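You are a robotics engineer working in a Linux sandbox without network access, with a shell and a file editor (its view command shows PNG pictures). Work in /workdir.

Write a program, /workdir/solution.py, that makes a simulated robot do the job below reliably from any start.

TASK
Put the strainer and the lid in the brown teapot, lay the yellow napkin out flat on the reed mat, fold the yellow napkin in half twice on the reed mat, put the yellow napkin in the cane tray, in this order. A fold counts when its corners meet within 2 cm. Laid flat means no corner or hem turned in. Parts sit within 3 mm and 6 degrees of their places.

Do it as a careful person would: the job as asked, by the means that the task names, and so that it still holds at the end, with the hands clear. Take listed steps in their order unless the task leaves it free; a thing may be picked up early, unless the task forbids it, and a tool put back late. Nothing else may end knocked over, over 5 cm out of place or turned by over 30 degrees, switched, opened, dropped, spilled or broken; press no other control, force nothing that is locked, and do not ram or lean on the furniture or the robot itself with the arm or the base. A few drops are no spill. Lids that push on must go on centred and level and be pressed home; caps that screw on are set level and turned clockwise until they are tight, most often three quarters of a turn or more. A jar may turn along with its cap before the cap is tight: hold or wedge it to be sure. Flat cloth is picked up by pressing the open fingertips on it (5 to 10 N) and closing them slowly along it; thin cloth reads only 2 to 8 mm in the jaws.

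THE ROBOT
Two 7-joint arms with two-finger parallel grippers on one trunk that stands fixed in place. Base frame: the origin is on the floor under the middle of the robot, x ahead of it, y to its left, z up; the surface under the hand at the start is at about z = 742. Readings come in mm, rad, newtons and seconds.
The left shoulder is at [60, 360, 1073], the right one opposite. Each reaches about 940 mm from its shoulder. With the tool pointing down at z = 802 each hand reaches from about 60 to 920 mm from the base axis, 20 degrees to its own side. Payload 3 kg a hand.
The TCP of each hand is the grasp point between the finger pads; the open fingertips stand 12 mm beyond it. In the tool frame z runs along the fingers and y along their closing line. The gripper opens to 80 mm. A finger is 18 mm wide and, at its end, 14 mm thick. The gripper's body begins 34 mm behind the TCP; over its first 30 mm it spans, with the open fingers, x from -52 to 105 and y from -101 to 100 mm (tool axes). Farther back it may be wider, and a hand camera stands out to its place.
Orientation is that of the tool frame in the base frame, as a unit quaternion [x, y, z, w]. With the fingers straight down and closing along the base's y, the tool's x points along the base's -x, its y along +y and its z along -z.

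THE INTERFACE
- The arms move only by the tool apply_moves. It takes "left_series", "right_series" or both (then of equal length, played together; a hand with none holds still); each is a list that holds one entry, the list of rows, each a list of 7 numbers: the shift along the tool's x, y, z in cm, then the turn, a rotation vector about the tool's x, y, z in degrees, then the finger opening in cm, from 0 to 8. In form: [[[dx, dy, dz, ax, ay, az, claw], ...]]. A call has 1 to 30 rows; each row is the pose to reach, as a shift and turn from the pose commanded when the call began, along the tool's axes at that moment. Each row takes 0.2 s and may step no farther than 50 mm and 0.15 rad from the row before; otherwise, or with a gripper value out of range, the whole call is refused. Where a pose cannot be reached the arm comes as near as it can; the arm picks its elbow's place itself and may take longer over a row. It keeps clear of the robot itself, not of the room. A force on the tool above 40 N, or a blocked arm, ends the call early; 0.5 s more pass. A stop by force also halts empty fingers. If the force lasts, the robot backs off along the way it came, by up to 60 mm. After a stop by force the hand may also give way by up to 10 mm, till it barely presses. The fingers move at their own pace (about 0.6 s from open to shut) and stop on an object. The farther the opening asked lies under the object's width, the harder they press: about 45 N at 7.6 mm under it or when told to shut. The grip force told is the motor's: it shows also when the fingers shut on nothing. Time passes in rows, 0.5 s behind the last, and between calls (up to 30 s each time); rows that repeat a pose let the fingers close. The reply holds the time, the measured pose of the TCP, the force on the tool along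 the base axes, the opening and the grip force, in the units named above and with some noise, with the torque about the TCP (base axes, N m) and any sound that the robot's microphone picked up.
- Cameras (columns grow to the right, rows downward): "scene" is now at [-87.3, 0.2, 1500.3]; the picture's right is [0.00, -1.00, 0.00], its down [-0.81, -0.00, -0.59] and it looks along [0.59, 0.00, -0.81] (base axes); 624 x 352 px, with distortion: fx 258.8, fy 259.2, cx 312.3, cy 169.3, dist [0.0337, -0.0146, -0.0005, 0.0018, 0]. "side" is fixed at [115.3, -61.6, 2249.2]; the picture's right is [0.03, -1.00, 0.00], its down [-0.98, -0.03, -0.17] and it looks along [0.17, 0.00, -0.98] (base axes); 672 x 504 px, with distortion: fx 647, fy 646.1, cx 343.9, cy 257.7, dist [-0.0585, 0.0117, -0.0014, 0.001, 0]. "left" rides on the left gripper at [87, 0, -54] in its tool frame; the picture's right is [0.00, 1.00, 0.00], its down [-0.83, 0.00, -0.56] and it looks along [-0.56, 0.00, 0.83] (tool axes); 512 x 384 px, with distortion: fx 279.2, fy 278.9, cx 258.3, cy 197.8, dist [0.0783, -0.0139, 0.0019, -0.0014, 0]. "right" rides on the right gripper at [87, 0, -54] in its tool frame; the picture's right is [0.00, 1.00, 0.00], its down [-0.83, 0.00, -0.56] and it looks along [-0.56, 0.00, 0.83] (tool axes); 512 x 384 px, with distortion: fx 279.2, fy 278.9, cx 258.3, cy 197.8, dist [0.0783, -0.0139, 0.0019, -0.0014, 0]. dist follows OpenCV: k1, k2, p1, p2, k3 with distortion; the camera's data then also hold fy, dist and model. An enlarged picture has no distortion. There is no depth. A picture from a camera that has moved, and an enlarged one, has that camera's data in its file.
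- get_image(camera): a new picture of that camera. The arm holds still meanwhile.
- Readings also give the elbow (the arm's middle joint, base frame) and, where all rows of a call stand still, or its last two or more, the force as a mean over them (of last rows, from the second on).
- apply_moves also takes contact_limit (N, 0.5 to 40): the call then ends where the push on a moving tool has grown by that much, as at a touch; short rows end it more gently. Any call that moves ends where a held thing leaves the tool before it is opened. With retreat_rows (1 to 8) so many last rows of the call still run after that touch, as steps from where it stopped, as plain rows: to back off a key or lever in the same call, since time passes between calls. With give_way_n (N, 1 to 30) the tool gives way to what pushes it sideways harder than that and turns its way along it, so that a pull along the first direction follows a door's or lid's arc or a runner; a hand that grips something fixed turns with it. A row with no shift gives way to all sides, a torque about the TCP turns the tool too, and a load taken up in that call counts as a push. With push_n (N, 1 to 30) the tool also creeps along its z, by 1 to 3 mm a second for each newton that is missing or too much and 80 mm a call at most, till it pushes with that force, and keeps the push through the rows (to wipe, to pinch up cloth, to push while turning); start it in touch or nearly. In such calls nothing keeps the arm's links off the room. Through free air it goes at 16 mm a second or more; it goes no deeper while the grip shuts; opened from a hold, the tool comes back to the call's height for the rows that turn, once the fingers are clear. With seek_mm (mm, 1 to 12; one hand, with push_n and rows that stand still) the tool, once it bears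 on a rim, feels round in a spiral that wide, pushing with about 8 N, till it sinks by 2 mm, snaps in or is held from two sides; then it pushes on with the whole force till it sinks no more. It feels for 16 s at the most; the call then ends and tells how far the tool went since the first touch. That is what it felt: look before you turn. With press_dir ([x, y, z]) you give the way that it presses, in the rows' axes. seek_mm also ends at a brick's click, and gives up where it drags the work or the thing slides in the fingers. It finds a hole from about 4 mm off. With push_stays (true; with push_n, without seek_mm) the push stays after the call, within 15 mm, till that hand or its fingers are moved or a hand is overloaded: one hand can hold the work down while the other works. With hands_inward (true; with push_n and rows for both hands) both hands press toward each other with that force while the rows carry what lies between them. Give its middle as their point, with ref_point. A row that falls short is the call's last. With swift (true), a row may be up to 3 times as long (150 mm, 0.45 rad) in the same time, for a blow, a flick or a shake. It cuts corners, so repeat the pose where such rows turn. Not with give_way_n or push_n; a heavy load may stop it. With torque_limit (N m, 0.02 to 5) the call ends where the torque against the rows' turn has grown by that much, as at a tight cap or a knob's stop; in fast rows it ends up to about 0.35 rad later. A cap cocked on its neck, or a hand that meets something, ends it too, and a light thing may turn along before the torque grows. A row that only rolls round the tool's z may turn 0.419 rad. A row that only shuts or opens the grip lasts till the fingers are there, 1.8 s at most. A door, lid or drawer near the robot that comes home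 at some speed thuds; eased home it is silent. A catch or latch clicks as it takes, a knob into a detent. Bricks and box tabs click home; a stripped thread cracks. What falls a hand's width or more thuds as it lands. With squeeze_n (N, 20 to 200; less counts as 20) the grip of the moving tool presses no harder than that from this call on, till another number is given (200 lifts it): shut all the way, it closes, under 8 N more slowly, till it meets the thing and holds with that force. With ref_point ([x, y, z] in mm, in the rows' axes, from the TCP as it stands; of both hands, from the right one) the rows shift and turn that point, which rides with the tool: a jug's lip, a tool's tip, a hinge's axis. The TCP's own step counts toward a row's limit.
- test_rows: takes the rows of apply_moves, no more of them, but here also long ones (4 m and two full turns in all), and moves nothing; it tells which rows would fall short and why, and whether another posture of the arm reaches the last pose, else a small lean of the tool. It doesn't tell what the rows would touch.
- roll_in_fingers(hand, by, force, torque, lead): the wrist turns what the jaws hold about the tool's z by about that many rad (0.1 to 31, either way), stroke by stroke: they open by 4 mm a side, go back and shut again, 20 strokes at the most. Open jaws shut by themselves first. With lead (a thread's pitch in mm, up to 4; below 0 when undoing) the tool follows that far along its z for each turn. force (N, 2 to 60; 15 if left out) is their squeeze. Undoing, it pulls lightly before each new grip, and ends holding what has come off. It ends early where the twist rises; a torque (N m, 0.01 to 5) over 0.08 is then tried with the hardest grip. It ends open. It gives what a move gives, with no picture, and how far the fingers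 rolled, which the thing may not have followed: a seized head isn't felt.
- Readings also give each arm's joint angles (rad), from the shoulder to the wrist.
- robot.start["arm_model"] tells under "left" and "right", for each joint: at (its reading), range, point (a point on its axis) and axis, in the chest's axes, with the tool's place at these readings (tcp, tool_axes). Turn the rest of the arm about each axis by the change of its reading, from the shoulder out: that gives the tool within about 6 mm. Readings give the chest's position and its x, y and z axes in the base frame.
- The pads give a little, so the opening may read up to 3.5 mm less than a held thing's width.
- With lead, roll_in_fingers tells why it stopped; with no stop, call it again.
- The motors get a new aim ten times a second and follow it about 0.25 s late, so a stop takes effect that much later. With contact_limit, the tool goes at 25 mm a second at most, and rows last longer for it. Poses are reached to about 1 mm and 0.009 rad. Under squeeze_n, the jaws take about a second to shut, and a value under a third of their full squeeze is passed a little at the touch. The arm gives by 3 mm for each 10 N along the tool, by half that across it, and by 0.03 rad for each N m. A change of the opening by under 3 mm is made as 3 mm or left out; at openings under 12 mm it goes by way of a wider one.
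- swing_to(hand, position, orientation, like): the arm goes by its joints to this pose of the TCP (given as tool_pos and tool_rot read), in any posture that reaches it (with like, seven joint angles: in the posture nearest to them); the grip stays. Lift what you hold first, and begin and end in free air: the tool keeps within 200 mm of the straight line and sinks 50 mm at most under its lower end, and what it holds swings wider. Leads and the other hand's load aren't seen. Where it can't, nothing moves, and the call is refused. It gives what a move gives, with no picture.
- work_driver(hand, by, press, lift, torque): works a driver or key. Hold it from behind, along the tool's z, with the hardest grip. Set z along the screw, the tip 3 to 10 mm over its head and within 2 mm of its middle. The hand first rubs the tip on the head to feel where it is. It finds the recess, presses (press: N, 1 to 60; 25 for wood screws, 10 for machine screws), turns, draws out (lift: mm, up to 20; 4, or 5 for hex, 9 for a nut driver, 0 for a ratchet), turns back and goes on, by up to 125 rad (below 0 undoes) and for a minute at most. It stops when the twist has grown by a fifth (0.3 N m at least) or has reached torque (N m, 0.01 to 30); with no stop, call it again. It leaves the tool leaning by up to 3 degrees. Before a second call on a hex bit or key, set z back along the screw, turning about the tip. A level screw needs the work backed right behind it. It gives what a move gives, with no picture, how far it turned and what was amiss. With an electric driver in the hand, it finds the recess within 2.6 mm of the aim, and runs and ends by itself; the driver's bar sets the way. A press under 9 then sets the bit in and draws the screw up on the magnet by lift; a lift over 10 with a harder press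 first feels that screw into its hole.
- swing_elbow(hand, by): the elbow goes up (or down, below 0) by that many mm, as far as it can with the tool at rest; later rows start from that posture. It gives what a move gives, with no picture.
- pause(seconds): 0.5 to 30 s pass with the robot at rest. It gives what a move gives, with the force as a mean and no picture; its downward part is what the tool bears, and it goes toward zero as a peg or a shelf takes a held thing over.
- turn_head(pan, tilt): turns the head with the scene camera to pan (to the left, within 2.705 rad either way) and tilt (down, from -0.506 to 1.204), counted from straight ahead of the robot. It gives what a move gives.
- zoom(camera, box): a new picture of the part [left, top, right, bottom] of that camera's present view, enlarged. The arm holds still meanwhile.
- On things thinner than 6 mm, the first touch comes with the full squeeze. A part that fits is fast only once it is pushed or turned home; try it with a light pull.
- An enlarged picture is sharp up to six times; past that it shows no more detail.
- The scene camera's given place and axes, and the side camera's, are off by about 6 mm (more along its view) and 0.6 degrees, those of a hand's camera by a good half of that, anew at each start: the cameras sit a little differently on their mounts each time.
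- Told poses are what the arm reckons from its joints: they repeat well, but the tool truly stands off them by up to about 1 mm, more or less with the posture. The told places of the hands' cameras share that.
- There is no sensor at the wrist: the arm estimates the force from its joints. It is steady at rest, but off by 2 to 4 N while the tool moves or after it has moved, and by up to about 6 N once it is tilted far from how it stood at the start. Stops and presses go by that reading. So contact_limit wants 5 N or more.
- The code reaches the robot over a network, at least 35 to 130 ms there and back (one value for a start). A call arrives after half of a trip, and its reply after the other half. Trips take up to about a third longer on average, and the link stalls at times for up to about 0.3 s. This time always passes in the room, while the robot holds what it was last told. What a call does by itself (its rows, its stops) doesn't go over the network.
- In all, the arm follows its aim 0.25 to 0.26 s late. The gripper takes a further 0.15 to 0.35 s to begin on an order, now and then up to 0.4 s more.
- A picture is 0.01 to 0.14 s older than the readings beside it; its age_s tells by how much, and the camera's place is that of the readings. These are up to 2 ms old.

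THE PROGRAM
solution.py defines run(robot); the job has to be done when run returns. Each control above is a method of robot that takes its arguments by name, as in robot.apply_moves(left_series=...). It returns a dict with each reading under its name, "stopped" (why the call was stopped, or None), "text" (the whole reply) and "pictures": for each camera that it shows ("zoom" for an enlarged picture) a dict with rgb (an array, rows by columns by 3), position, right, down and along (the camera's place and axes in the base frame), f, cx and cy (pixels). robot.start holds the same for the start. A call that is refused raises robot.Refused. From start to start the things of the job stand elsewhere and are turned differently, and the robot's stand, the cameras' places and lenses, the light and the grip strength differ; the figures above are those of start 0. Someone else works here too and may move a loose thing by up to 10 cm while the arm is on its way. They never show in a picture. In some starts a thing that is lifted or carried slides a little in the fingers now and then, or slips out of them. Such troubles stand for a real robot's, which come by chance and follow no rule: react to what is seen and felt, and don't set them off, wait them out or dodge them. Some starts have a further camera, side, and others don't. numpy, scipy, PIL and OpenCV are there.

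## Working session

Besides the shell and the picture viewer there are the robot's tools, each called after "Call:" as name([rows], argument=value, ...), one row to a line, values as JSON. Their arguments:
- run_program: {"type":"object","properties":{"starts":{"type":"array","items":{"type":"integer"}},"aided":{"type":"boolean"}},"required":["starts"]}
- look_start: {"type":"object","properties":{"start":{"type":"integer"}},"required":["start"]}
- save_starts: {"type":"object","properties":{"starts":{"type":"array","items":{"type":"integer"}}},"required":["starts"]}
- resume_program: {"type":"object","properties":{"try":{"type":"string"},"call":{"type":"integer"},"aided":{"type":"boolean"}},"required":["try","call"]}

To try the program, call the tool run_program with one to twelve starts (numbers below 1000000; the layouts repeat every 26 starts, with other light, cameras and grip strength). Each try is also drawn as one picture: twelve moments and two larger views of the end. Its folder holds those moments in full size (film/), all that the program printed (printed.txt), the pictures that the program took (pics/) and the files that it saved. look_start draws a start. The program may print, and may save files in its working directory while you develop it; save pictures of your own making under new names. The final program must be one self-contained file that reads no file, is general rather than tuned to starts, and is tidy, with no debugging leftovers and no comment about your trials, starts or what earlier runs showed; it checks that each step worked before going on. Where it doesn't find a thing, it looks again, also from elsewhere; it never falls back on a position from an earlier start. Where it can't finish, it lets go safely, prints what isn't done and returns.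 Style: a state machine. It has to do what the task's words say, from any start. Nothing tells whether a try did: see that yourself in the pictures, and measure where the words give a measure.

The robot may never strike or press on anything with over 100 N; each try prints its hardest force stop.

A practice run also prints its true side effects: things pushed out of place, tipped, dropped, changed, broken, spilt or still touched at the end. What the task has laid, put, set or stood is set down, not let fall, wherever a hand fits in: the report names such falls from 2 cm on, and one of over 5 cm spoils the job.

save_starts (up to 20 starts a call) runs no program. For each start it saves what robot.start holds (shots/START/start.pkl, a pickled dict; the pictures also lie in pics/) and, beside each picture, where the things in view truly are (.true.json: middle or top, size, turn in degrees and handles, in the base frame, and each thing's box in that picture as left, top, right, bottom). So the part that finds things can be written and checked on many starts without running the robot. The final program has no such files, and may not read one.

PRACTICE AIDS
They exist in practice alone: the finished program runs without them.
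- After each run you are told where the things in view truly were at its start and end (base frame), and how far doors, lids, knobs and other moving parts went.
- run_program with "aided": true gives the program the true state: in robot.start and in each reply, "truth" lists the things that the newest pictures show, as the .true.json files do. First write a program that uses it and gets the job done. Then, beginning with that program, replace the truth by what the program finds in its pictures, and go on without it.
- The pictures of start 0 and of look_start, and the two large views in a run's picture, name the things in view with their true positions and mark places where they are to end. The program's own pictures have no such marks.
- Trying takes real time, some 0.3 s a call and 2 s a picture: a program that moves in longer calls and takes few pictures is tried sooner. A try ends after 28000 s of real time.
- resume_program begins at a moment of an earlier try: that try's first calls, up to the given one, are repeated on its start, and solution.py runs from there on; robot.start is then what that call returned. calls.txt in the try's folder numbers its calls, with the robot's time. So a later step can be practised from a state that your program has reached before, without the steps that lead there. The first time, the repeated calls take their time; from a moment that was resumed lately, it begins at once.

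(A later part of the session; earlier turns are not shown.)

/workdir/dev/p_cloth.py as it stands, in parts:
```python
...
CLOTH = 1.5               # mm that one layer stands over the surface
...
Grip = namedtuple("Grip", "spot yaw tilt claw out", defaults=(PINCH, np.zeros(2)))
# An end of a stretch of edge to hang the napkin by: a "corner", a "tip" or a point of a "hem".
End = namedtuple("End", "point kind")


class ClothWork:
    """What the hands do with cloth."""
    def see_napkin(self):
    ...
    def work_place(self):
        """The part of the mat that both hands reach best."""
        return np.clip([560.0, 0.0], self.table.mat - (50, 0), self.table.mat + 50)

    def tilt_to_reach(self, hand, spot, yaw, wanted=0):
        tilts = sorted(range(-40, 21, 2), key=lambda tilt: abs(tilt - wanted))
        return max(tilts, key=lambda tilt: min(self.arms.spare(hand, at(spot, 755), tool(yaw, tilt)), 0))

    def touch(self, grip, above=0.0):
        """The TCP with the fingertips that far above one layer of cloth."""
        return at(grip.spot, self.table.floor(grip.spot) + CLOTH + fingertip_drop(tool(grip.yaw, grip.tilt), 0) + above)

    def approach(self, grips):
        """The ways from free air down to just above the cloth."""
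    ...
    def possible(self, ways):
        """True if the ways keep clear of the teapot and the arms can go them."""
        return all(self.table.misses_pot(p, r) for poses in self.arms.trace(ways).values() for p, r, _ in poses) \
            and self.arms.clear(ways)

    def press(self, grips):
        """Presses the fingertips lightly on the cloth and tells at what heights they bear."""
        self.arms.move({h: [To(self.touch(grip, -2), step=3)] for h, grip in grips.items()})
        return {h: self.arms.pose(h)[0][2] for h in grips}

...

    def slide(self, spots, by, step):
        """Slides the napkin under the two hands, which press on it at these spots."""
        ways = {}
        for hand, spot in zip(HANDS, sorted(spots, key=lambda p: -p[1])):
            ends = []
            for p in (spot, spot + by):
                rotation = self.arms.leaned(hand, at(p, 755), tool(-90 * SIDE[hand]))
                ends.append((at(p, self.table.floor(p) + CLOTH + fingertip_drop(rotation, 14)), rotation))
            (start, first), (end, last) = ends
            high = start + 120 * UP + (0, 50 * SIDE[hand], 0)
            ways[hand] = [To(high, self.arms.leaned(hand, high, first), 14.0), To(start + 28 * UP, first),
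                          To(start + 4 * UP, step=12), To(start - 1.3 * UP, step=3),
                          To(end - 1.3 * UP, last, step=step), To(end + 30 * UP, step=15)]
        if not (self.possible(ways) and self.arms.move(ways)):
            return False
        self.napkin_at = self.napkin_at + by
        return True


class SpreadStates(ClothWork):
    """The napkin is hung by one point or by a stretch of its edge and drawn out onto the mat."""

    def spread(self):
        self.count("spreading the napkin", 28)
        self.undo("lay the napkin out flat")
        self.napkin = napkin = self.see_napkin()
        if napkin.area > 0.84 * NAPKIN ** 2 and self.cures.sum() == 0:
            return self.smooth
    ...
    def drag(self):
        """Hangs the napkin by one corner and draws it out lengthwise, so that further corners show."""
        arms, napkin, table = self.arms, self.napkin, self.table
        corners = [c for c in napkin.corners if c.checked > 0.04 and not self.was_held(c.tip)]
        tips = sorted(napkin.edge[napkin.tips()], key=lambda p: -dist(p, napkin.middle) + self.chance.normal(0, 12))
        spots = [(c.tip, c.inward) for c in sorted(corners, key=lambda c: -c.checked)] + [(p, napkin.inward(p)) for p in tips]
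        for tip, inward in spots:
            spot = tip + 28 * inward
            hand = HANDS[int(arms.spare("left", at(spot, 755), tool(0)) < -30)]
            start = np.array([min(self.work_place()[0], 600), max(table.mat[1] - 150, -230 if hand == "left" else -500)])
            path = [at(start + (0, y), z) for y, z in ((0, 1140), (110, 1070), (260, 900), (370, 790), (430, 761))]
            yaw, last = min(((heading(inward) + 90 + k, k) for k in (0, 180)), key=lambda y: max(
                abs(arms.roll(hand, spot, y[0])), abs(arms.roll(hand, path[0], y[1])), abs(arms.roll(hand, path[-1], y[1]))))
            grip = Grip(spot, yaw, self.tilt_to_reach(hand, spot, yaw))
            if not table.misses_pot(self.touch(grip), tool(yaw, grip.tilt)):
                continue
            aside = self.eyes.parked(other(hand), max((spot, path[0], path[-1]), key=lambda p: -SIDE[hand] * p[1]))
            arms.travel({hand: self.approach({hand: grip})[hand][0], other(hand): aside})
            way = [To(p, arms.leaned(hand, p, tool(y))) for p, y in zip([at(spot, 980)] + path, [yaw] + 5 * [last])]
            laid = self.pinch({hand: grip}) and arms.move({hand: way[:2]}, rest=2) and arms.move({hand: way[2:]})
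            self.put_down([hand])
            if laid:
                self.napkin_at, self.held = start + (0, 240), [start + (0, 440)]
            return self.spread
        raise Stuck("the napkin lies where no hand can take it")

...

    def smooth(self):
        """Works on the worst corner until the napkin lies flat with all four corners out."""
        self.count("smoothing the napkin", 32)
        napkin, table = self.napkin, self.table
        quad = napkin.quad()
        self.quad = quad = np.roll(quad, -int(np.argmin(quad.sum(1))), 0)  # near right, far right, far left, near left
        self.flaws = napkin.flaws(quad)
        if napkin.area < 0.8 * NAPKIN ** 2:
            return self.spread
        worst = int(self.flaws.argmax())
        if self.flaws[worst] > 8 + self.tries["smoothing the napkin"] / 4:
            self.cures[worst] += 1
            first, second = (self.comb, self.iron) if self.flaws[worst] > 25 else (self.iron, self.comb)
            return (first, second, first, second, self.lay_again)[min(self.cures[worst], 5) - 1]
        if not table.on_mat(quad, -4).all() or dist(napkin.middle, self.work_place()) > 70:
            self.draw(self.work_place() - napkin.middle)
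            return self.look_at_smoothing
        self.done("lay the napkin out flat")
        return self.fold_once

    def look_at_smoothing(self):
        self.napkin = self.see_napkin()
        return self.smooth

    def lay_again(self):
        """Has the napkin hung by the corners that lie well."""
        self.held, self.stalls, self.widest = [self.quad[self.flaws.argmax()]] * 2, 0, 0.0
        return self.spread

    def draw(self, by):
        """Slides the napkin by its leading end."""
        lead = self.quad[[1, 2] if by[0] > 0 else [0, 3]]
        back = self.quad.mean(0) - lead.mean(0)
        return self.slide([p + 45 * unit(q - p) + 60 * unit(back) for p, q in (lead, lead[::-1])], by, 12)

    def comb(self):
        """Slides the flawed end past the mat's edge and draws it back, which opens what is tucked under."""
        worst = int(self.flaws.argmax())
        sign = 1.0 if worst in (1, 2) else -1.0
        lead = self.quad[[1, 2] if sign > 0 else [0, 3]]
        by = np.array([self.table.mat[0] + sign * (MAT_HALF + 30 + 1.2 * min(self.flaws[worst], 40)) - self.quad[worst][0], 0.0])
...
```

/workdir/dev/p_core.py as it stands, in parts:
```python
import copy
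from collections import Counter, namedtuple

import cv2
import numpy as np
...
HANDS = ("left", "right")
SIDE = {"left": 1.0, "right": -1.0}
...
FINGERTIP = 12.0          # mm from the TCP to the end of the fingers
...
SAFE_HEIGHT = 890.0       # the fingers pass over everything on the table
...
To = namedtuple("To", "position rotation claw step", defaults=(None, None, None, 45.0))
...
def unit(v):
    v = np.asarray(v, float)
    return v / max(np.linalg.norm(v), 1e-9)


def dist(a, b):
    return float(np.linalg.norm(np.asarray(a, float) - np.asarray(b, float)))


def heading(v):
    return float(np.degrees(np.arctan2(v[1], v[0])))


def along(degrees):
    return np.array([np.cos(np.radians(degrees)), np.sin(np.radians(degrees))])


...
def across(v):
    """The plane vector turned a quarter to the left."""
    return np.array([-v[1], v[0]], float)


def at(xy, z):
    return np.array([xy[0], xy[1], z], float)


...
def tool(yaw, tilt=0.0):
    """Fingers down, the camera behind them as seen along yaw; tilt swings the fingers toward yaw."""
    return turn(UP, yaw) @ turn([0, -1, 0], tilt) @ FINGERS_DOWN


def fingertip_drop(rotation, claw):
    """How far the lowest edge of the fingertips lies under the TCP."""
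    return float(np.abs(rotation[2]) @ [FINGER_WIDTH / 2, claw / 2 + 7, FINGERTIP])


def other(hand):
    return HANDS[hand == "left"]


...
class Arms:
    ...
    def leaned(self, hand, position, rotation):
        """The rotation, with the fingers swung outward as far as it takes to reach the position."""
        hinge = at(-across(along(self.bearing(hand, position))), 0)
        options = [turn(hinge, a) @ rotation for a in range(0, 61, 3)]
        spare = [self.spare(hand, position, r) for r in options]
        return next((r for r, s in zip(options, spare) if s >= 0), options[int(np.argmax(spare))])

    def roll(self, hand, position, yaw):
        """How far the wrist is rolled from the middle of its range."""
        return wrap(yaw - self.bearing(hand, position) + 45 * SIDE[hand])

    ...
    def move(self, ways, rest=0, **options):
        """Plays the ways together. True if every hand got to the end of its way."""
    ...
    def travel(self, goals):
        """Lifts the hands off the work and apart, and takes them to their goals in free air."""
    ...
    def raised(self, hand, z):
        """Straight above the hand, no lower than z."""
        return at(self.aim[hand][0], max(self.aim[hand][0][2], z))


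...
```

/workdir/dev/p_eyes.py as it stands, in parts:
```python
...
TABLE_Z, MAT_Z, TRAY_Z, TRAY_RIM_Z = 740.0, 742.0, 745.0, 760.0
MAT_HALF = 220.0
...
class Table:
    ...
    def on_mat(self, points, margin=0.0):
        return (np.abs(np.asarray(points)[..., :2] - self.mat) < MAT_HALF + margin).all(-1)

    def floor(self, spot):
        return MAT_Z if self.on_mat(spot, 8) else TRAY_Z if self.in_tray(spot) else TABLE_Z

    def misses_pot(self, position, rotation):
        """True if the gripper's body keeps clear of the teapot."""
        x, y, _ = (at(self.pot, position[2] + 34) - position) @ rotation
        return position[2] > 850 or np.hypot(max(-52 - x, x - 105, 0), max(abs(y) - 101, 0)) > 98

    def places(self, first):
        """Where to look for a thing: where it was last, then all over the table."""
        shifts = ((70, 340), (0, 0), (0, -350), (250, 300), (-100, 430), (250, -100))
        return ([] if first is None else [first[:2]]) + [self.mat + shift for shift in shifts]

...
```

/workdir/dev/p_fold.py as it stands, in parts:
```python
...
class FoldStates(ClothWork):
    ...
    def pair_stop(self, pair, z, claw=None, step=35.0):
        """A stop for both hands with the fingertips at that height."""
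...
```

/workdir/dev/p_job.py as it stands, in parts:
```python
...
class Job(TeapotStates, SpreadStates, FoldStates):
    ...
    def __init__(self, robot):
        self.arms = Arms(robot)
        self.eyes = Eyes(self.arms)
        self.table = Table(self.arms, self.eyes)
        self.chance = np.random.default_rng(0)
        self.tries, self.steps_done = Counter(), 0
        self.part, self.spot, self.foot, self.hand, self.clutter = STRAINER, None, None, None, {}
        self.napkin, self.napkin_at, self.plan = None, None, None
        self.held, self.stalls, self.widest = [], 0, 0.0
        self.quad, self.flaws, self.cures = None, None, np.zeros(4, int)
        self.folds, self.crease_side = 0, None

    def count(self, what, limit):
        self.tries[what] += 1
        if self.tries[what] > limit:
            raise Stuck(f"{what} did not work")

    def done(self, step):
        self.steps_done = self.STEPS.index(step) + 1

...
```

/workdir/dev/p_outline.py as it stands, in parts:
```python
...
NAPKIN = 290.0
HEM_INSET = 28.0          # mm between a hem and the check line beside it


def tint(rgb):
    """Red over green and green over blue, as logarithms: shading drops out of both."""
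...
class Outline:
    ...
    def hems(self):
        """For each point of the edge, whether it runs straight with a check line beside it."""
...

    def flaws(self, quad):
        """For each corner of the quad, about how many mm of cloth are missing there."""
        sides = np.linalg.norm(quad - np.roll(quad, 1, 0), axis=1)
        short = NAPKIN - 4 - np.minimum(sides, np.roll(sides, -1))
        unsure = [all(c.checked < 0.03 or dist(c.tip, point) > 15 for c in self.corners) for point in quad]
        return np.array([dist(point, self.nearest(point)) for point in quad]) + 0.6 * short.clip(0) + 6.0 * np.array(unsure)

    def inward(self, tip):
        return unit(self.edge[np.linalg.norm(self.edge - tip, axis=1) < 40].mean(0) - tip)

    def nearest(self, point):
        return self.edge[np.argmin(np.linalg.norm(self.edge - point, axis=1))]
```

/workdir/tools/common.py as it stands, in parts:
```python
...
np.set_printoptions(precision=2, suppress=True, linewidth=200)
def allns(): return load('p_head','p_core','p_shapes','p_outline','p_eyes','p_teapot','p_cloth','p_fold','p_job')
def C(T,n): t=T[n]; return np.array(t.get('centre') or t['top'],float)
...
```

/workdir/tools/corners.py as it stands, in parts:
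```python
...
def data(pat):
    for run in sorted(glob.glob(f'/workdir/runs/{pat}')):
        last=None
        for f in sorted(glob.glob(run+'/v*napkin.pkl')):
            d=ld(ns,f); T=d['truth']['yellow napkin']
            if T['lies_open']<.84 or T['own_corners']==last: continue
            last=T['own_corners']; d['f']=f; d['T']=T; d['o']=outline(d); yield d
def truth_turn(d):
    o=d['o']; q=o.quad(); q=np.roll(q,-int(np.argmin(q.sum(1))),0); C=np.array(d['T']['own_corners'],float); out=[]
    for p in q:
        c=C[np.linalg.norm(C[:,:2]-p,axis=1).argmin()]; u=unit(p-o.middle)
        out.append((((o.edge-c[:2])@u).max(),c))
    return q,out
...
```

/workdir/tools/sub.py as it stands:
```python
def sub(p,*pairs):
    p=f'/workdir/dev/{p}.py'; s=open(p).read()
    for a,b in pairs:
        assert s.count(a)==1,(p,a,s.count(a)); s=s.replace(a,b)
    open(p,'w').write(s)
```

View /tmp/m.png

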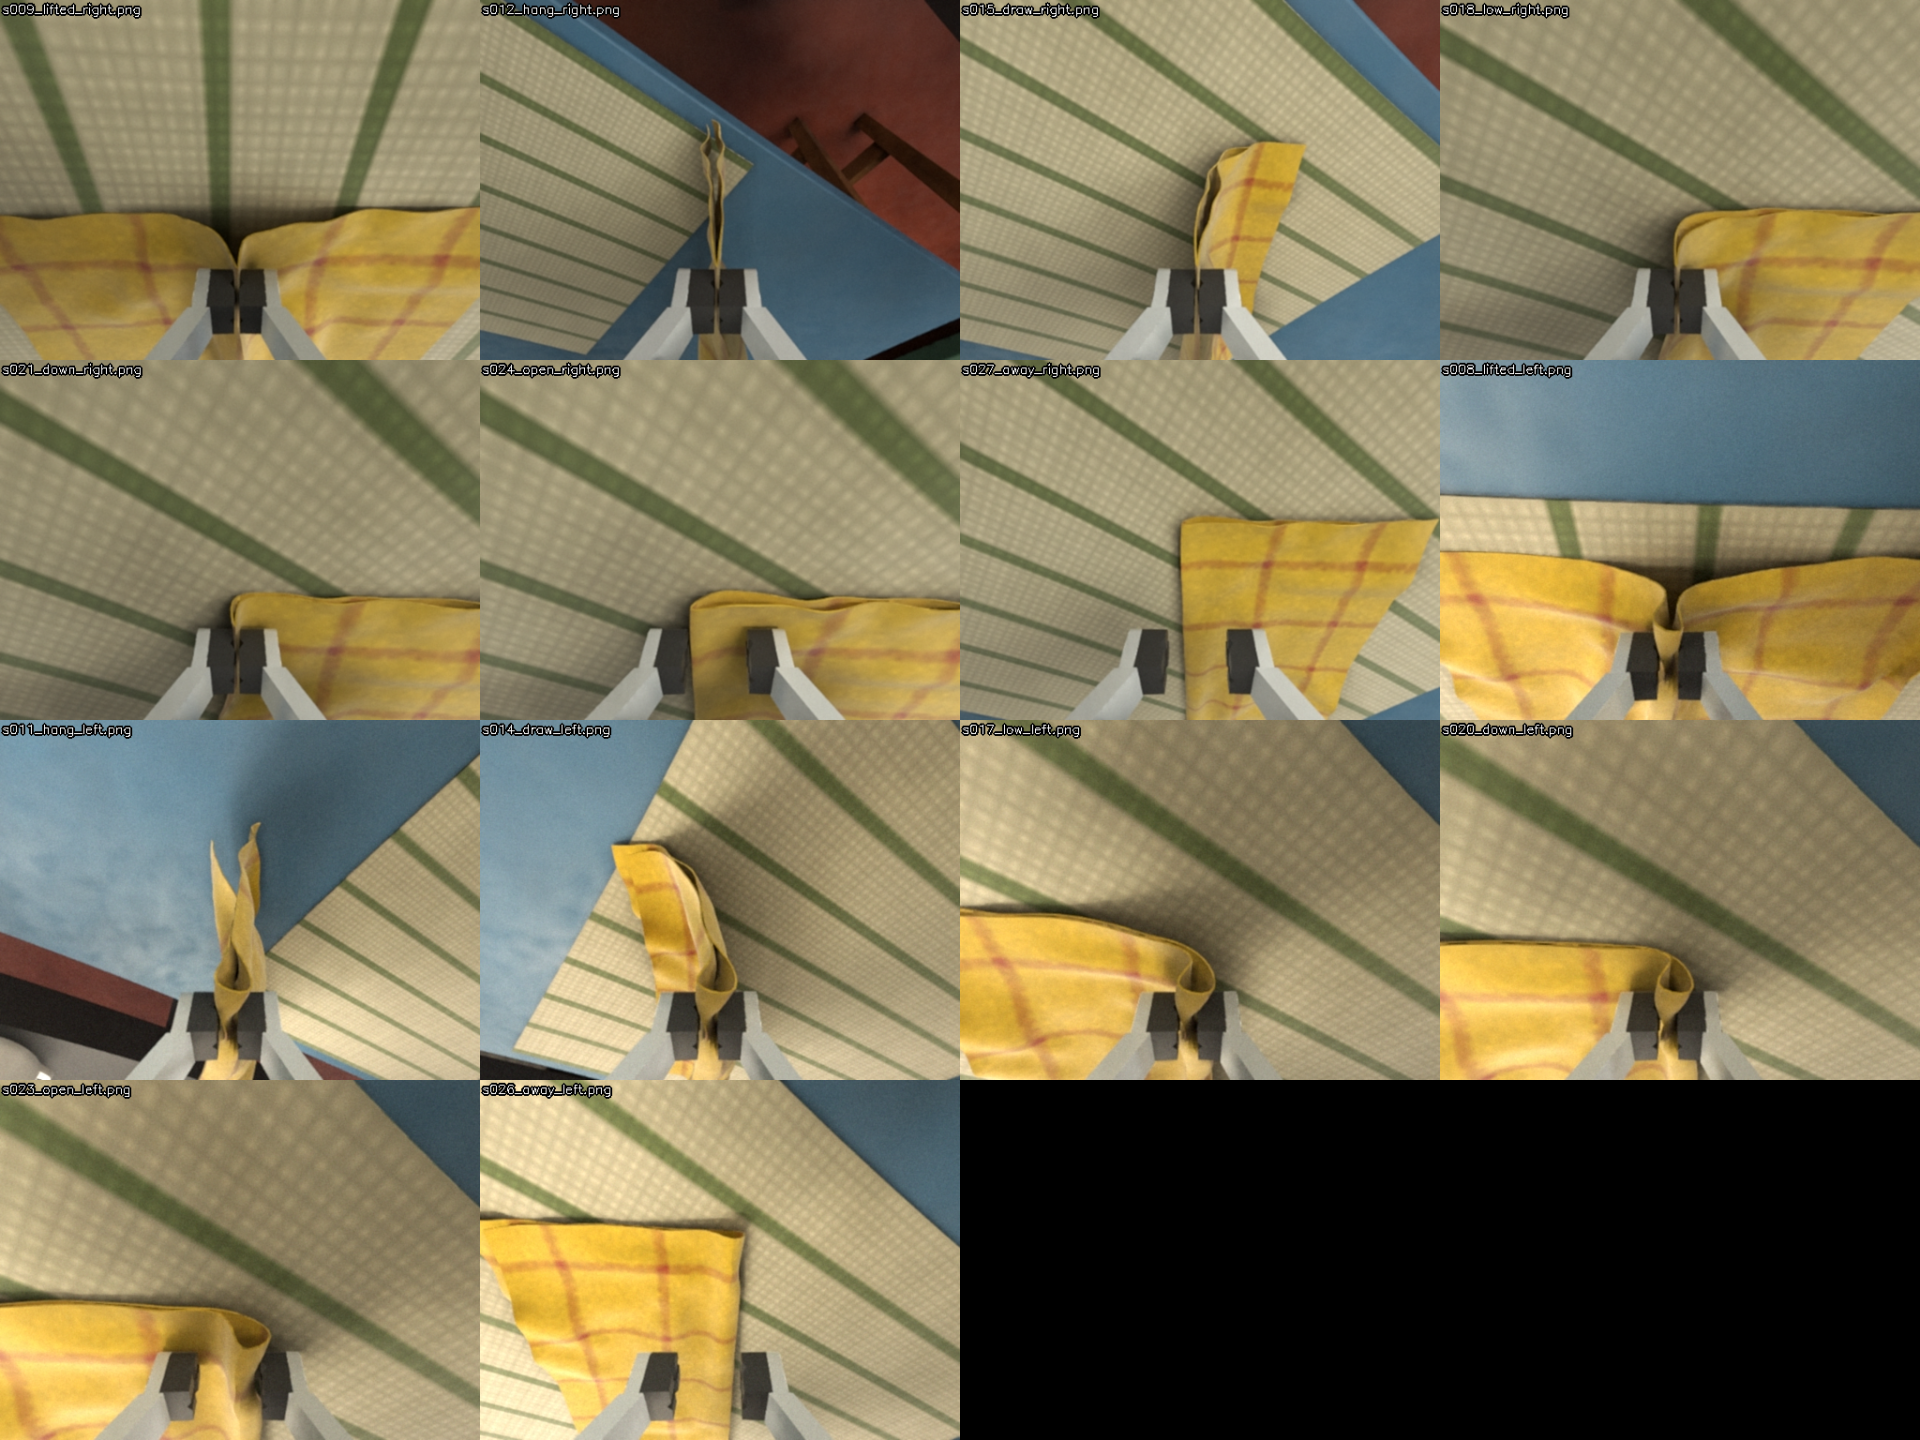

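```bash
cd /workdir; grep -h -A5 "STATE fold_once" runs/018_start{1,2,7,9,11,14,25}/log.txt | grep "lift" | cut -c1-70; cat > /tmp/f1.py <<'E'
import sys; sys.path.insert(0,'/workdir/tools')
from corners import *
for d in data('018*'):
    o=d['o']; q,tt=truth_turn(d)
    if d['T']['lies_open']<.91: continue
    cs=[max([c for c in o.corners if dist(c.tip,p)<30],key=lambda c:c.checked,default=None) for p in q]
    tips=np.array([c.tip if c is not None and c.checked>.03 else p for c,p in zip(cs,q)])
    dev=[]
    for a,b in zip(tips,np.roll(tips,-1,0)):
        u=unit(b-a); s=(o.edge-a)@u/dist(a,b); off=(o.edge-a)@across(u); m=(abs(s-.5)<.42)&(abs(off)<60); dev.append(off[m].max())
    print(d['f'].split('start')[1].split('_')[0].ljust(9),d['did'].ljust(6),d['T']['lies_open'],f'{o.area/841:4.0f}','|',' '.join((f'{c.checked*100:2.0f}/{dist(c.tip,o.nearest(c.tip)):.0f}' if c else ' -  ')+f'(g{g:2.0f}z{t[2]-742:2.0f})' for c,(g,t) in zip(cs,tt)),'|',np.linalg.norm(tips-np.roll(tips,-1,0),axis=1).round().astype(int),np.round(dev).astype(int))
E
python3 /tmp/f1.py
```

```text
[135 247s 676]    lift True [(1.9, 30.0), (1.9, 34.7)] open 0.87 near 
[289 546s 1467]    lift True [(2.0, 20.8), (2.2, 19.7)] open 0.84 near
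[133 234s 709]    lift True [(1.6, 39.8), (1.9, 39.0)] open 0.85 near 
[178 358s 918]    lift True [(2.0, 25.1), (2.0, 24.3)] open 0.81 near 
[193 379s 1046]    lift True [(2.0, 19.7), (2.2, 20.0)] open 0.86 near
[152 294s 764]    lift True [(2.0, 38.1), (1.6, 38.1)] open 0.84 near 
[175 318s 924]    lift True [(9.0, 28.9), (1.6, 32.1)] open 0.85 near 
1/v0110   lay    0.92   96 | 11/1(g-4z 1) 10/4(g-2z 1) 11/2(g-3z 1)  2/5(g-2z 2) | [285 287 273 280] [ 6  1 10  5]
1/v0124   comb3  0.94   99 | 12/1(g-3z 1) 11/4(g-2z 1) 11/2(g-3z 1)  9/2(g-1z 4) | [291 289 283 287] [2 1 7 1]
1/v0130   iron1  0.94   97 | 11/1(g-3z 1) 11/4(g-3z 1) 11/2(g-3z 1) 10/2(g-1z 4) | [286 293 286 291] [9 1 6 0]
11/v0142  lay    0.91   96 |  0/0(g21z12)  -  (g 7z 1)  0/0(g-3z 1) 11/3(g-2z 3) | [292 295 281 289] [27 25 13 15]
11/v0151  comb1  0.95   99 |  0/0(g20z11)  2/2(g-0z 6) 10/2(g-3z 1) 11/3(g-1z 3) | [293 285 280 292] [ 8  6  2 12]
11/v0158  comb0  0.95   99 |  0/0(g21z12)  3/1(g-0z 4) 10/2(g-3z 1) 11/3(g-1z 3) | [288 273 282 291] [ 5  2  1 12]
11/v0164  iron0  0.96  100 | 10/6(g 9z20)  3/0(g-1z 4) 10/2(g-2z 1) 11/3(g-1z 3) | [290 285 282 298] [10  7  1  0]
11/v0172  comb1  0.96  100 | 10/6(g11z20)  5/1(g-0z 6) 10/2(g-3z 1) 10/3(g-2z 1) | [286 276 278 296] [ 2  2 -1  1]
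11/v0178  iron2  0.97  101 | 10/6(g10z20)  5/0(g 0z 5) 10/4(g-3z 1) 10/3(g-3z 0) | [284 285 288 296] [2 2 1 1]
11/v0184  iron1  0.97  101 | 10/6(g 9z20) 10/2(g-0z 7) 10/4(g-3z 1) 10/3(g-3z 1) | [291 293 290 298] [6 5 0 0]
11/v0188  iron1  0.97  101 | 10/6(g10z20) 11/3(g 1z 7) 10/4(g-3z 1) 11/3(g-0z 3) | [292 293 292 297] [6 5 2 0]
14/v0112  lay    0.97  100 |  0/1(g-0z17)  8/0(g-3z 2) 11/1(g-0z 1)  0/0(g 2z 8) | [274 294 299 290] [ 0 -1  4 14]
14/v0118  iron3  0.91   95 |  0/1(g-1z16)  7/1(g-2z 1) 12/2(g-1z 1) 12/3(g 0z 4) | [268 293 276 286] [ 2 -2 13  4]
14/v0124  iron0  0.93   97 |  5/1(g-1z 9)  9/1(g-3z 2) 12/1(g-0z 1) 12/3(g-0z 5) | [291 293 280 286] [-2 -1 12 18]
14/v0131  comb0  0.95   99 |  0/1(g 1z14) 10/0(g-2z 2) 12/2(g-1z 1) 12/2(g 0z 4) | [272 293 288 288] [ 0 -1  7  3]
14/v0141  comb1  0.96   99 |  6/1(g-1z 8) 11/1(g-2z 2) 12/1(g-1z 1) 12/2(g-0z 5) | [292 293 289 287] [-1  0  6 18]
14/v0147  iron0  0.95  100 |  9/1(g-0z 7) 11/1(g-3z 2) 12/1(g-0z 1) 12/2(g 0z 5) | [292 294 289 287] [-1 -2  5 17]
2/v0168   lay    0.91   95 | 10/2(g-2z 2) 10/2(g-2z 4)  -  (g 7z 1)  0/0(g22z 1) | [291 285 276 271] [ 0  3 16 11]
2/v0175   comb3  0.96  100 | 11/2(g-2z 3) 11/2(g-2z 4)  -  (g 6z 1) 11/2(g-2z 1) | [296 289 284 282] [0 4 3 0]
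2/v0184   comb2  0.92   94 | 11/2(g-2z 2)  9/2(g-5z 0)  -  (g 2z-1) 10/3(g-2z 1) | [266 286 281 286] [11  3 12 -1]
2/v0188   comb2  0.92   94 | 11/2(g-3z 2)  9/3(g-5z 0)  -  (g 2z-1) 10/2(g-1z 1) | [267 286 282 286] [10  3 12 -1]
2/v0203   lay    0.92   94 |  0/0(g-2z 1)  8/2(g-5z 0)  -  (g 2z-1) 10/1(g-1z 1) | [286 289 267 273] [16  5 10 20]
2/v0211   comb0  0.97  101 | 10/2(g-2z 4) 11/2(g-2z 4)  -  (g 6z 1) 10/2(g-1z 1) | [294 291 283 277] [-1  4  3  1]
2/v0220   comb2  0.91   93 | 10/2(g-2z 4)  9/2(g-4z 1)  -  (g 3z-1) 10/2(g-2z 1) | [258 286 280 281] [12  4 13  0]
2/v0224   comb2  0.91   93 | 10/2(g-2z 4)  9/2(g-5z 1)  -  (g 2z-1) 10/2(g-1z 1) | [257 288 281 281] [12  3 15  0]
2/v0239   lay    0.91   93 |  -  (g-2z 1)  9/2(g-5z 1)  -  (g 3z-1)  9/0(g-2z 1) | [279 289 272 275] [33  5 14 23]
2/v0247   comb0  0.97  101 | 10/1(g-0z 6) 10/2(g-1z 4)  -  (g 7z 1) 10/1(g-2z 1) | [292 290 287 278] [-1  5  2  1]
2/v0258   comb2  0.92   95 | 10/2(g-1z 4)  9/3(g-4z 1)  -  (g 2z-1) 10/1(g-2z 1) | [266 288 283 277] [ 6  4 12  1]
2/v0262   comb2  0.91   94 | 10/1(g-2z 4)  7/3(g-4z 2)  -  (g 2z-1) 10/2(g-2z 1) | [255 288 286 279] [10  4 16  0]
2/v0278   lay    0.96   99 |  9/1(g-1z 4) 10/2(g-1z 4)  0/0(g 8z 1)  6/3(g-2z 1) | [289 290 278 296] [ 3  3  9 -1]
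2/v0284   iron2  0.96   99 | 10/1(g-2z 4)  9/2(g-2z 5)  0/0(g 8z 1)  9/1(g-1z 1) | [293 286 281 292] [2 7 3 0]
25/v0131  comb0  0.96  100 |  9/2(g-1z 1)  0/2(g 6z29)  9/1(g-2z 1)  0/0(g-3z 1) | [294 270 295 295] [8 5 3 7]
25/v0137  iron1  0.97  100 |  9/1(g-1z 1)  8/4(g 1z 8)  9/1(g-3z 1)  8/1(g-2z 1) | [292 291 287 289] [17  4 -3  0]
25/v0146  iron1  0.97  100 | 10/1(g-1z 1)  9/4(g-1z 5)  9/1(g-2z 1)  8/1(g-2z 2) | [290 289 288 290] [16  4 -3  0]
25/v0170  lay    0.97  100 |  8/3(g 4z14)  8/0(g-3z 3)  8/0(g-4z 2)  9/1(g-2z 1) | [294 292 286 294] [ 4 -1  2 15]
4/v0129   lay    0.93   98 | 10/2(g-2z 1)  8/3(g-1z 1)  7/5(g 4z11)  0/2(g-3z 1) | [288 285 283 297] [ 1 13 15  8]
4/v0138   comb3  0.97  101 | 10/2(g-2z 1) 10/4(g-3z 1) 10/3(g 2z10)  8/3(g 0z 2) | [291 289 294 286] [3 8 0 7]
4/v0145   comb3  0.94   97 | 10/3(g-2z 1)  9/4(g-2z-1) 10/3(g 3z10)  9/2(g-2z 5) | [275 288 293 288] [9 6 0 2]
5/v0117   iron0  0.91   95 |  0/0(g44z 1) 12/4(g-3z 1) 12/1(g-3z 1)  8/1(g 1z 8) | [264 284 290 281] [ 8  9 -4  6]
5/v0140   lay    0.95   99 | 12/3(g-1z 1) 12/1(g-2z 3) 11/3(g-2z 6)  -  (g35z 1) | [289 291 287 291] [ 4 -1 23 22]
5/v0148   iron3  0.95   99 | 12/3(g-0z 1) 12/1(g-2z 3) 11/3(g-2z 6)  -  (g35z 1) | [289 291 288 291] [ 4 -1 23 22]
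5/v0170   lay    0.94   98 |  -  (g36z 1) 11/6(g-3z 1)  0/0(g-4z 2) 12/2(g 1z 6) | [297 288 294 289] [25 14 10 25]
5/v0178   iron0  0.92   95 |  -  (g36z 1) 12/6(g-2z 2)  0/0(g-2z 4) 12/3(g 0z 6) | [285 294 293 282] [22 15 11 22]
5/v0186   iron0  0.93   97 |  -  (g37z 1) 11/6(g-3z 2) 12/0(g-2z 6) 12/3(g 1z 6) | [293 285 290 285] [26 14 -4 26]
5/v0201   lay    0.94   97 | 12/5(g-1z 1) 12/1(g-3z 3)  0/0(g-5z 1)  -  (g34z 1) | [288 284 286 298] [12  4 27 26]
5/v0209   iron3  0.94   97 | 12/5(g-1z 1) 11/1(g-3z 3)  0/0(g-5z 1)  -  (g35z 1) | [288 285 286 298] [12  4 28 27]
5/v0217   iron3  0.94   97 | 12/5(g-1z 1) 12/1(g-2z 3)  0/0(g-5z 1)  -  (g35z 1) | [288 285 286 298] [12  4 27 27]
5/v0232   lay    0.93   96 |  -  (g36z 1)  4/4(g-2z 1)  0/0(g-3z 3) 11/0(g-1z 1) | [284 276 291 292] [29 11 10 28]
5/v0240   iron0  0.91   95 |  -  (g36z 1)  6/6(g-2z 1)  4/0(g-3z 3) 11/0(g-1z 1) | [283 267 280 284] [24 13 -1 23]
5/v0275   comb1  0.94   98 | 11/3(g-1z 1)  7/1(g-4z 1) 10/5(g-3z 1)  1/0(g-0z 2) | [291 283 284 283] [-4  3 13  7]
5/v0281   iron3  0.91   95 | 11/3(g-0z 1)  9/2(g-4z 1)  3/6(g-3z 1) 10/3(g 0z 6) | [290 288 272 276] [-3  2 15  7]
5/v0287   iron2  0.92   96 | 11/2(g-1z 1)  9/1(g-4z 1) 11/3(g-3z 2) 11/3(g 1z 6) | [289 287 286 276] [-4  6  9  6]
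7/v0122   lay    0.96   99 |  9/2(g-3z 1)  8/1(g-1z 2)  -  (g-3z 1)  9/3(g-3z 1) | [289 280 288 291] [3 3 2 1]
7/v0128   iron2  0.96  100 |  9/3(g-3z 2)  9/1(g-1z 2)  9/4(g-3z 1)  9/3(g-4z 1) | [291 287 287 294] [3 3 4 1]
9/v0115   comb1  0.93   97 | 10/2(g-1z 1)  6/1(g-3z 1)  0/1(g 4z15) 11/2(g-2z 1) | [289 278 276 286] [1 4 6 3]
9/v0121   iron2  0.94   97 | 10/2(g-1z 1)  7/1(g-3z 1)  8/5(g-0z 7) 10/2(g-2z 1) | [289 282 291 290] [ 0 16  8  2]
9/v0129   comb2  0.95   98 |  9/1(g-1z 1)  8/2(g-3z 1)  8/4(g 0z 7) 10/2(g-2z 1) | [290 284 294 286] [ 0 14  4  3]
9/v0135   iron2  0.94   98 |  9/1(g-1z 1)  6/2(g-3z 1)  9/4(g-0z 7) 10/2(g-1z 1) | [289 283 293 289] [ 0 15  5  2]
9/v0143   comb2  0.95   99 |  9/2(g-0z 1)  7/1(g-4z 1)  8/4(g-1z 7) 10/2(g-1z 1) | [289 283 295 288] [ 0 15  5  2]
9/v0160   lay    0.95   99 | 12/2(g-1z 1) 11/1(g-2z 3)  0/0(g-3z 2) 16/1(g-1z 1) | [292 285 280 289] [2 5 3 1]
9/v0166   iron2  0.95   98 | 10/2(g-2z 1)  9/1(g-2z 3)  9/5(g-1z 5) 10/2(g-1z 1) | [292 288 289 291] [ 1 15  9  0]
9/v0173   comb2  0.96  100 |  9/1(g-2z 1) 10/2(g-1z 4)  9/4(g-2z 5) 10/2(g-2z 1) | [292 290 293 289] [ 2 13  6  0]
```

```bash
cd /workdir; cp -r dev /tmp/dev_018; python3 - <<'E'
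import sys,re; sys.path.insert(0,'tools')
from sub import sub
def between(p,a,b,new):
    f=f'dev/{p}.py'; s=open(f).read(); i=s.index(a); j=s.index(b,i) if b else len(s); open(f,'w').write(s[:i]+new+s[j:])
# ---- outline
between('p_outline','    def flaws(','    def inward(','''    def square(self):
        """The corners (near right, far right, far left, near left) and whether each lies out with both hems."""
        quad = self.quad()
        quad, out = np.roll(quad, -int(np.argmin(quad.sum(1))), 0), np.zeros(4, bool)
        for k, point in enumerate(quad):
            for corner in self.corners:
                if corner.checked > 0.055 and dist(corner.tip, point) < 30:
                    quad[k], out[k] = corner.tip, dist(corner.tip, self.nearest(corner.tip)) < 5.5
        return quad, out

    def flaws(self):
        """What is amiss at each corner and along each hem, in turn round the napkin."""
        quad, out = self.square()
        sides = np.roll(quad, -1, 0) - quad
        lengths = np.linalg.norm(sides, axis=1)
        flaws = []
        for k, corner in enumerate(quad):
            size = 0.6 * max(NAPKIN - 9 - min(lengths[k], lengths[k - 1]), 0) + 0.02 * (NAPKIN - dist(corner, self.middle))
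            size += 0 if out[k] else 10 + dist(corner, self.nearest(corner))
            flaws.append(Flaw(corner, unit(corner - self.middle), size - 2))
            share, depth = (self.edge - corner) @ sides[k] / lengths[k] ** 2, (self.edge - corner) @ across(sides[k]) / lengths[k]
            deepest = np.argmax(np.where((np.abs(share - 0.5) < 0.42) & (depth < 60), depth, -np.inf))
            flaws.append(Flaw(corner + share[deepest] * sides[k], -unit(across(sides[k])), 0.7 * (depth[deepest] - 13)))
        return flaws

''')
sub('p_outline',('''HEM_INSET = 28.0          # mm between a hem and the check line beside it
''','''HEM_INSET = 28.0          # mm between a hem and the check line beside it
# Where the edge should be, the way out from there, and about how many mm it is turned in or bunched.
Flaw = namedtuple("Flaw", "point outward size")
'''))
# ---- table
between('p_eyes','    def misses_pot','    def places(','''    def has_room(self, position, rotation):
        """True if the gripper's body keeps clear of the table and the teapot."""
        lowest = position[2] + min(rotation[2] @ (x, y, -34) for x in (-52, 105) for y in (-101, 101))
        x, y, _ = (at(self.pot, position[2] + 34) - position) @ rotation
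        return lowest > 880 or lowest > MAT_Z and np.hypot(max(-52 - x, x - 105, 0), max(abs(y) - 101, 0)) > 98

''')
# ---- cloth
sub('p_cloth',('''End = namedtuple("End", "point kind")
''','''End = namedtuple("End", "point kind")
# The two hands in a line through the middle, this far apart, with the fingers tilted toward each other.
Pair = namedtuple("Pair", "middle angle span tilt")
'''),
('''keep clear of the teapot and the arms can go them."""
        return all(self.table.misses_pot(p, r)''','''have room and the arms can go them."""
        return all(self.table.has_room(p, r)'''),
("if not table.misses_pot(self.touch(grip)","if not table.has_room(self.touch(grip)"))
between('p_cloth','    def slide(','class SpreadStates','''    def pair_stop(self, pair, above, claw=0.0, step=35.0):
        """A stop for both hands with the fingertips that far above what the cloth lies on."""
        stops = {}
        for hand in HANDS:
            spot = pair.middle + SIDE[hand] * along(pair.angle) * pair.span / 2
            z = self.table.floor(spot) + above
            rotation = self.arms.leaned(hand, at(spot, z + FINGERTIP), tool(pair.angle + 90 + 90 * SIDE[hand], pair.tilt))
            stops[hand] = To(at(spot, z + fingertip_drop(rotation, claw)), rotation, claw, step)
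        return stops

    @staticmethod
    def joined(stops):
        return {hand: [stop[hand] for stop in stops] for hand in HANDS}

    def pair_way(self, pair, middle, angle, count):
        """The pair on its way to another middle and angle."""
        return [pair._replace(middle=v[:2], angle=v[2]) for v in np.linspace([*pair.middle, pair.angle], [*middle, angle], count)]

    def slide_ways(self, middle, angle, by, turn_by, step):
        """The ways to slide the napkin under both hands, pressed on it about that middle; None if there are none."""
        for span, tilt in ((215, 0), (175, 8), (135, 14)):
            pair = Pair(middle + along(angle) * (215 - span) / 2 * (turn_by == 0), angle, span, tilt)
            pairs = self.pair_way(pair, pair.middle + by, angle + turn_by, 3 + int(abs(turn_by) / 15))
            stops = [self.pair_stop(pair._replace(span=340), 125, 14.0, 45), self.pair_stop(pair, 30, 14.0),
                     self.pair_stop(pair, CLOTH + 4, 14.0, 12), self.pair_stop(pair, CLOTH - 1.3, 14.0, 3)]
            stops += [self.pair_stop(p, CLOTH - 1.3, 14.0, step) for p in pairs[1:]] + [self.pair_stop(pairs[-1], 30, 14.0, 15)]
            if self.possible(self.joined(stops)):
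                return self.joined(stops)
        return None

    def slide(self, middle, angle, by, turn_by=0.0, step=14.0):
        ways = self.slide_ways(middle, angle, by, turn_by, step)
        if ways is None or not self.arms.move(ways):
            return False
        self.napkin_at = self.napkin_at + by
        return True


''')
between('p_cloth','    def smooth(',None,'''    def smooth(self):
        """Works on the worst corner or hem until the napkin lies flat, well within the mat."""
        self.count("smoothing the napkin", 40)
        napkin, table = self.napkin, self.table
        if napkin.area < 0.8 * NAPKIN ** 2:
            return self.spread
        self.quad, flaws = napkin.square()[0], napkin.flaws()
        self.worst = worst = int(np.argmax([flaw.size for flaw in flaws]))
        self.flaw = flaws[worst]
        astray = not table.on_mat(self.quad, -4).all() or dist(napkin.middle, self.work_place()) > 70
        if self.flaw.size > self.tries["smoothing the napkin"] / 3:
            self.cures[worst] += 1
            first, second = (self.iron, self.comb) if worst % 2 and self.flaw.size < 6 else (self.comb, self.iron)
            cure = (first, second, first, second, self.lay_again)[min(self.cures[worst], 5) - 1]
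            return self.centre if astray and cure == self.iron else cure
        if astray:
            return self.centre
        self.done("lay the napkin out flat")
        return self.fold_once

    def look_at_smoothing(self):
        self.napkin = self.see_napkin()
        return self.smooth

    def lay_again(self):
        """Has the napkin hung by the corners that lie well."""
        self.held, self.stalls, self.widest = [self.flaw.point] * 2, 0, 0.0
        self.cures[self.worst] += 1
        return self.spread

    def crosswise(self):
        """The heading of the line from the napkin's right side to its left."""
        return heading(self.quad[2:].sum(0) - self.quad[:2].sum(0))

    def centre(self):
        """Draws the napkin by its leading end to where it is worked on."""
        middle, angle = self.quad.mean(0), self.crosswise()
        by, forward = self.work_place() - middle, along(angle - 90)
        self.cures[self.worst] = max(self.cures[self.worst] - 1, 0)
        drawn = self.slide(middle + 85 * forward * (unit(by) @ forward), angle, by) or self.slide(middle, 90.0, by)
        return self.look_at_smoothing if drawn else self.lay_again

    def comb(self):
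        """Slides the flawed end past the mat's edge, to be drawn back over it, which opens what is tucked under."""
        flaw, middle, angle = self.flaw, self.quad.mean(0), self.crosswise()
        sign = np.sign(flaw.outward[0])
        edge = self.table.mat[0] + sign * (MAT_HALF + 32 + min(flaw.size, 45))
        by = np.array([edge - flaw.point[0], self.work_place()[1] - middle[1]])
        if abs(flaw.outward[0]) < 0.4 or not self.slide(middle + 25 * sign * along(angle - 90), angle, by, step=25):
            return self.turn_round if flaw.outward[0] > -0.4 else self.look_at_smoothing
        self.quad = self.quad + by
        self.cures[self.worst] += 1
        self.arms.travel({h: To(self.arms.raised(h, SAFE_HEIGHT)) for h in HANDS})
        return self.centre

    def turn_round(self):
        """Turns the napkin a quarter, so that the flaw comes to the near end."""
        middle, quarter = self.quad.mean(0), int(np.sign(self.flaw.outward[1]))
        by = 90 * quarter + 90 - self.crosswise()
        self.arms.travel({h: To(self.arms.raised(h, SAFE_HEIGHT)) for h in HANDS})
        if any(self.slide(middle, angle - by / 2, self.work_place() - middle, by) for angle in (90, 75, 105)):
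            self.cures[self.worst] -= 1
            self.cures = np.roll(self.cures, 2 * quarter)
        return self.look_at_smoothing

    def iron(self):
        """One hand holds the napkin down while the other strokes the flaw outward."""
        arms, (point, direction, _) = self.arms, self.flaw
        start = point - direction * min(2 * dist(point, self.napkin.nearest(point)) + 55, 130)
        end, angle = point + 18 * direction, heading(direction)
        inward = unit(self.napkin.middle - start - 60 * direction)
        for hand, distance in product(HANDS[::1 if direction[1] > 0 else -1], (175, 200) if self.worst % 2 else (185, 230, 270)):
            anchor = start + distance * inward
            grips = {hand: Grip(start, angle + 180, min(self.tilt_to_reach(hand, p, angle + 180) for p in (start, end)), 0.0),
                     other(hand): Grip(anchor, angle, self.tilt_to_reach(other(hand), anchor, angle))}
            ways = self.approach(grips)
            finish = {hand: [To(self.touch(grips[hand]._replace(spot=end)))], other(hand): []}
            if self.possible({h: ways[h] + finish[h] for h in HANDS}):
                if arms.move(ways):
                    z = self.press(grips)[hand] + 0.3
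                    arms.move({other(hand): [To(self.touch(grips[other(hand)], -4.5))],
                               hand: [To(at(start, z + 1)), To(at(start, z)), To(at(end, z), step=14), To(at(end, z + 25), claw=14.0)]})
                break
        return self.look_at_smoothing
''')
sub('p_core',("from collections import Counter, namedtuple\n","from collections import Counter, namedtuple\nfrom itertools import product\n"))
sub('p_job',("self.quad, self.flaws, self.cures = None, None, np.zeros(4, int)","self.quad, self.flaw, self.worst, self.cures = None, None, 0, np.zeros(8, int)"))
E
grep -n "misses_pot\|self.flaws" dev/p_*.py dev/d_trace.py | cut -c1-160
```

```text
(no output)
```

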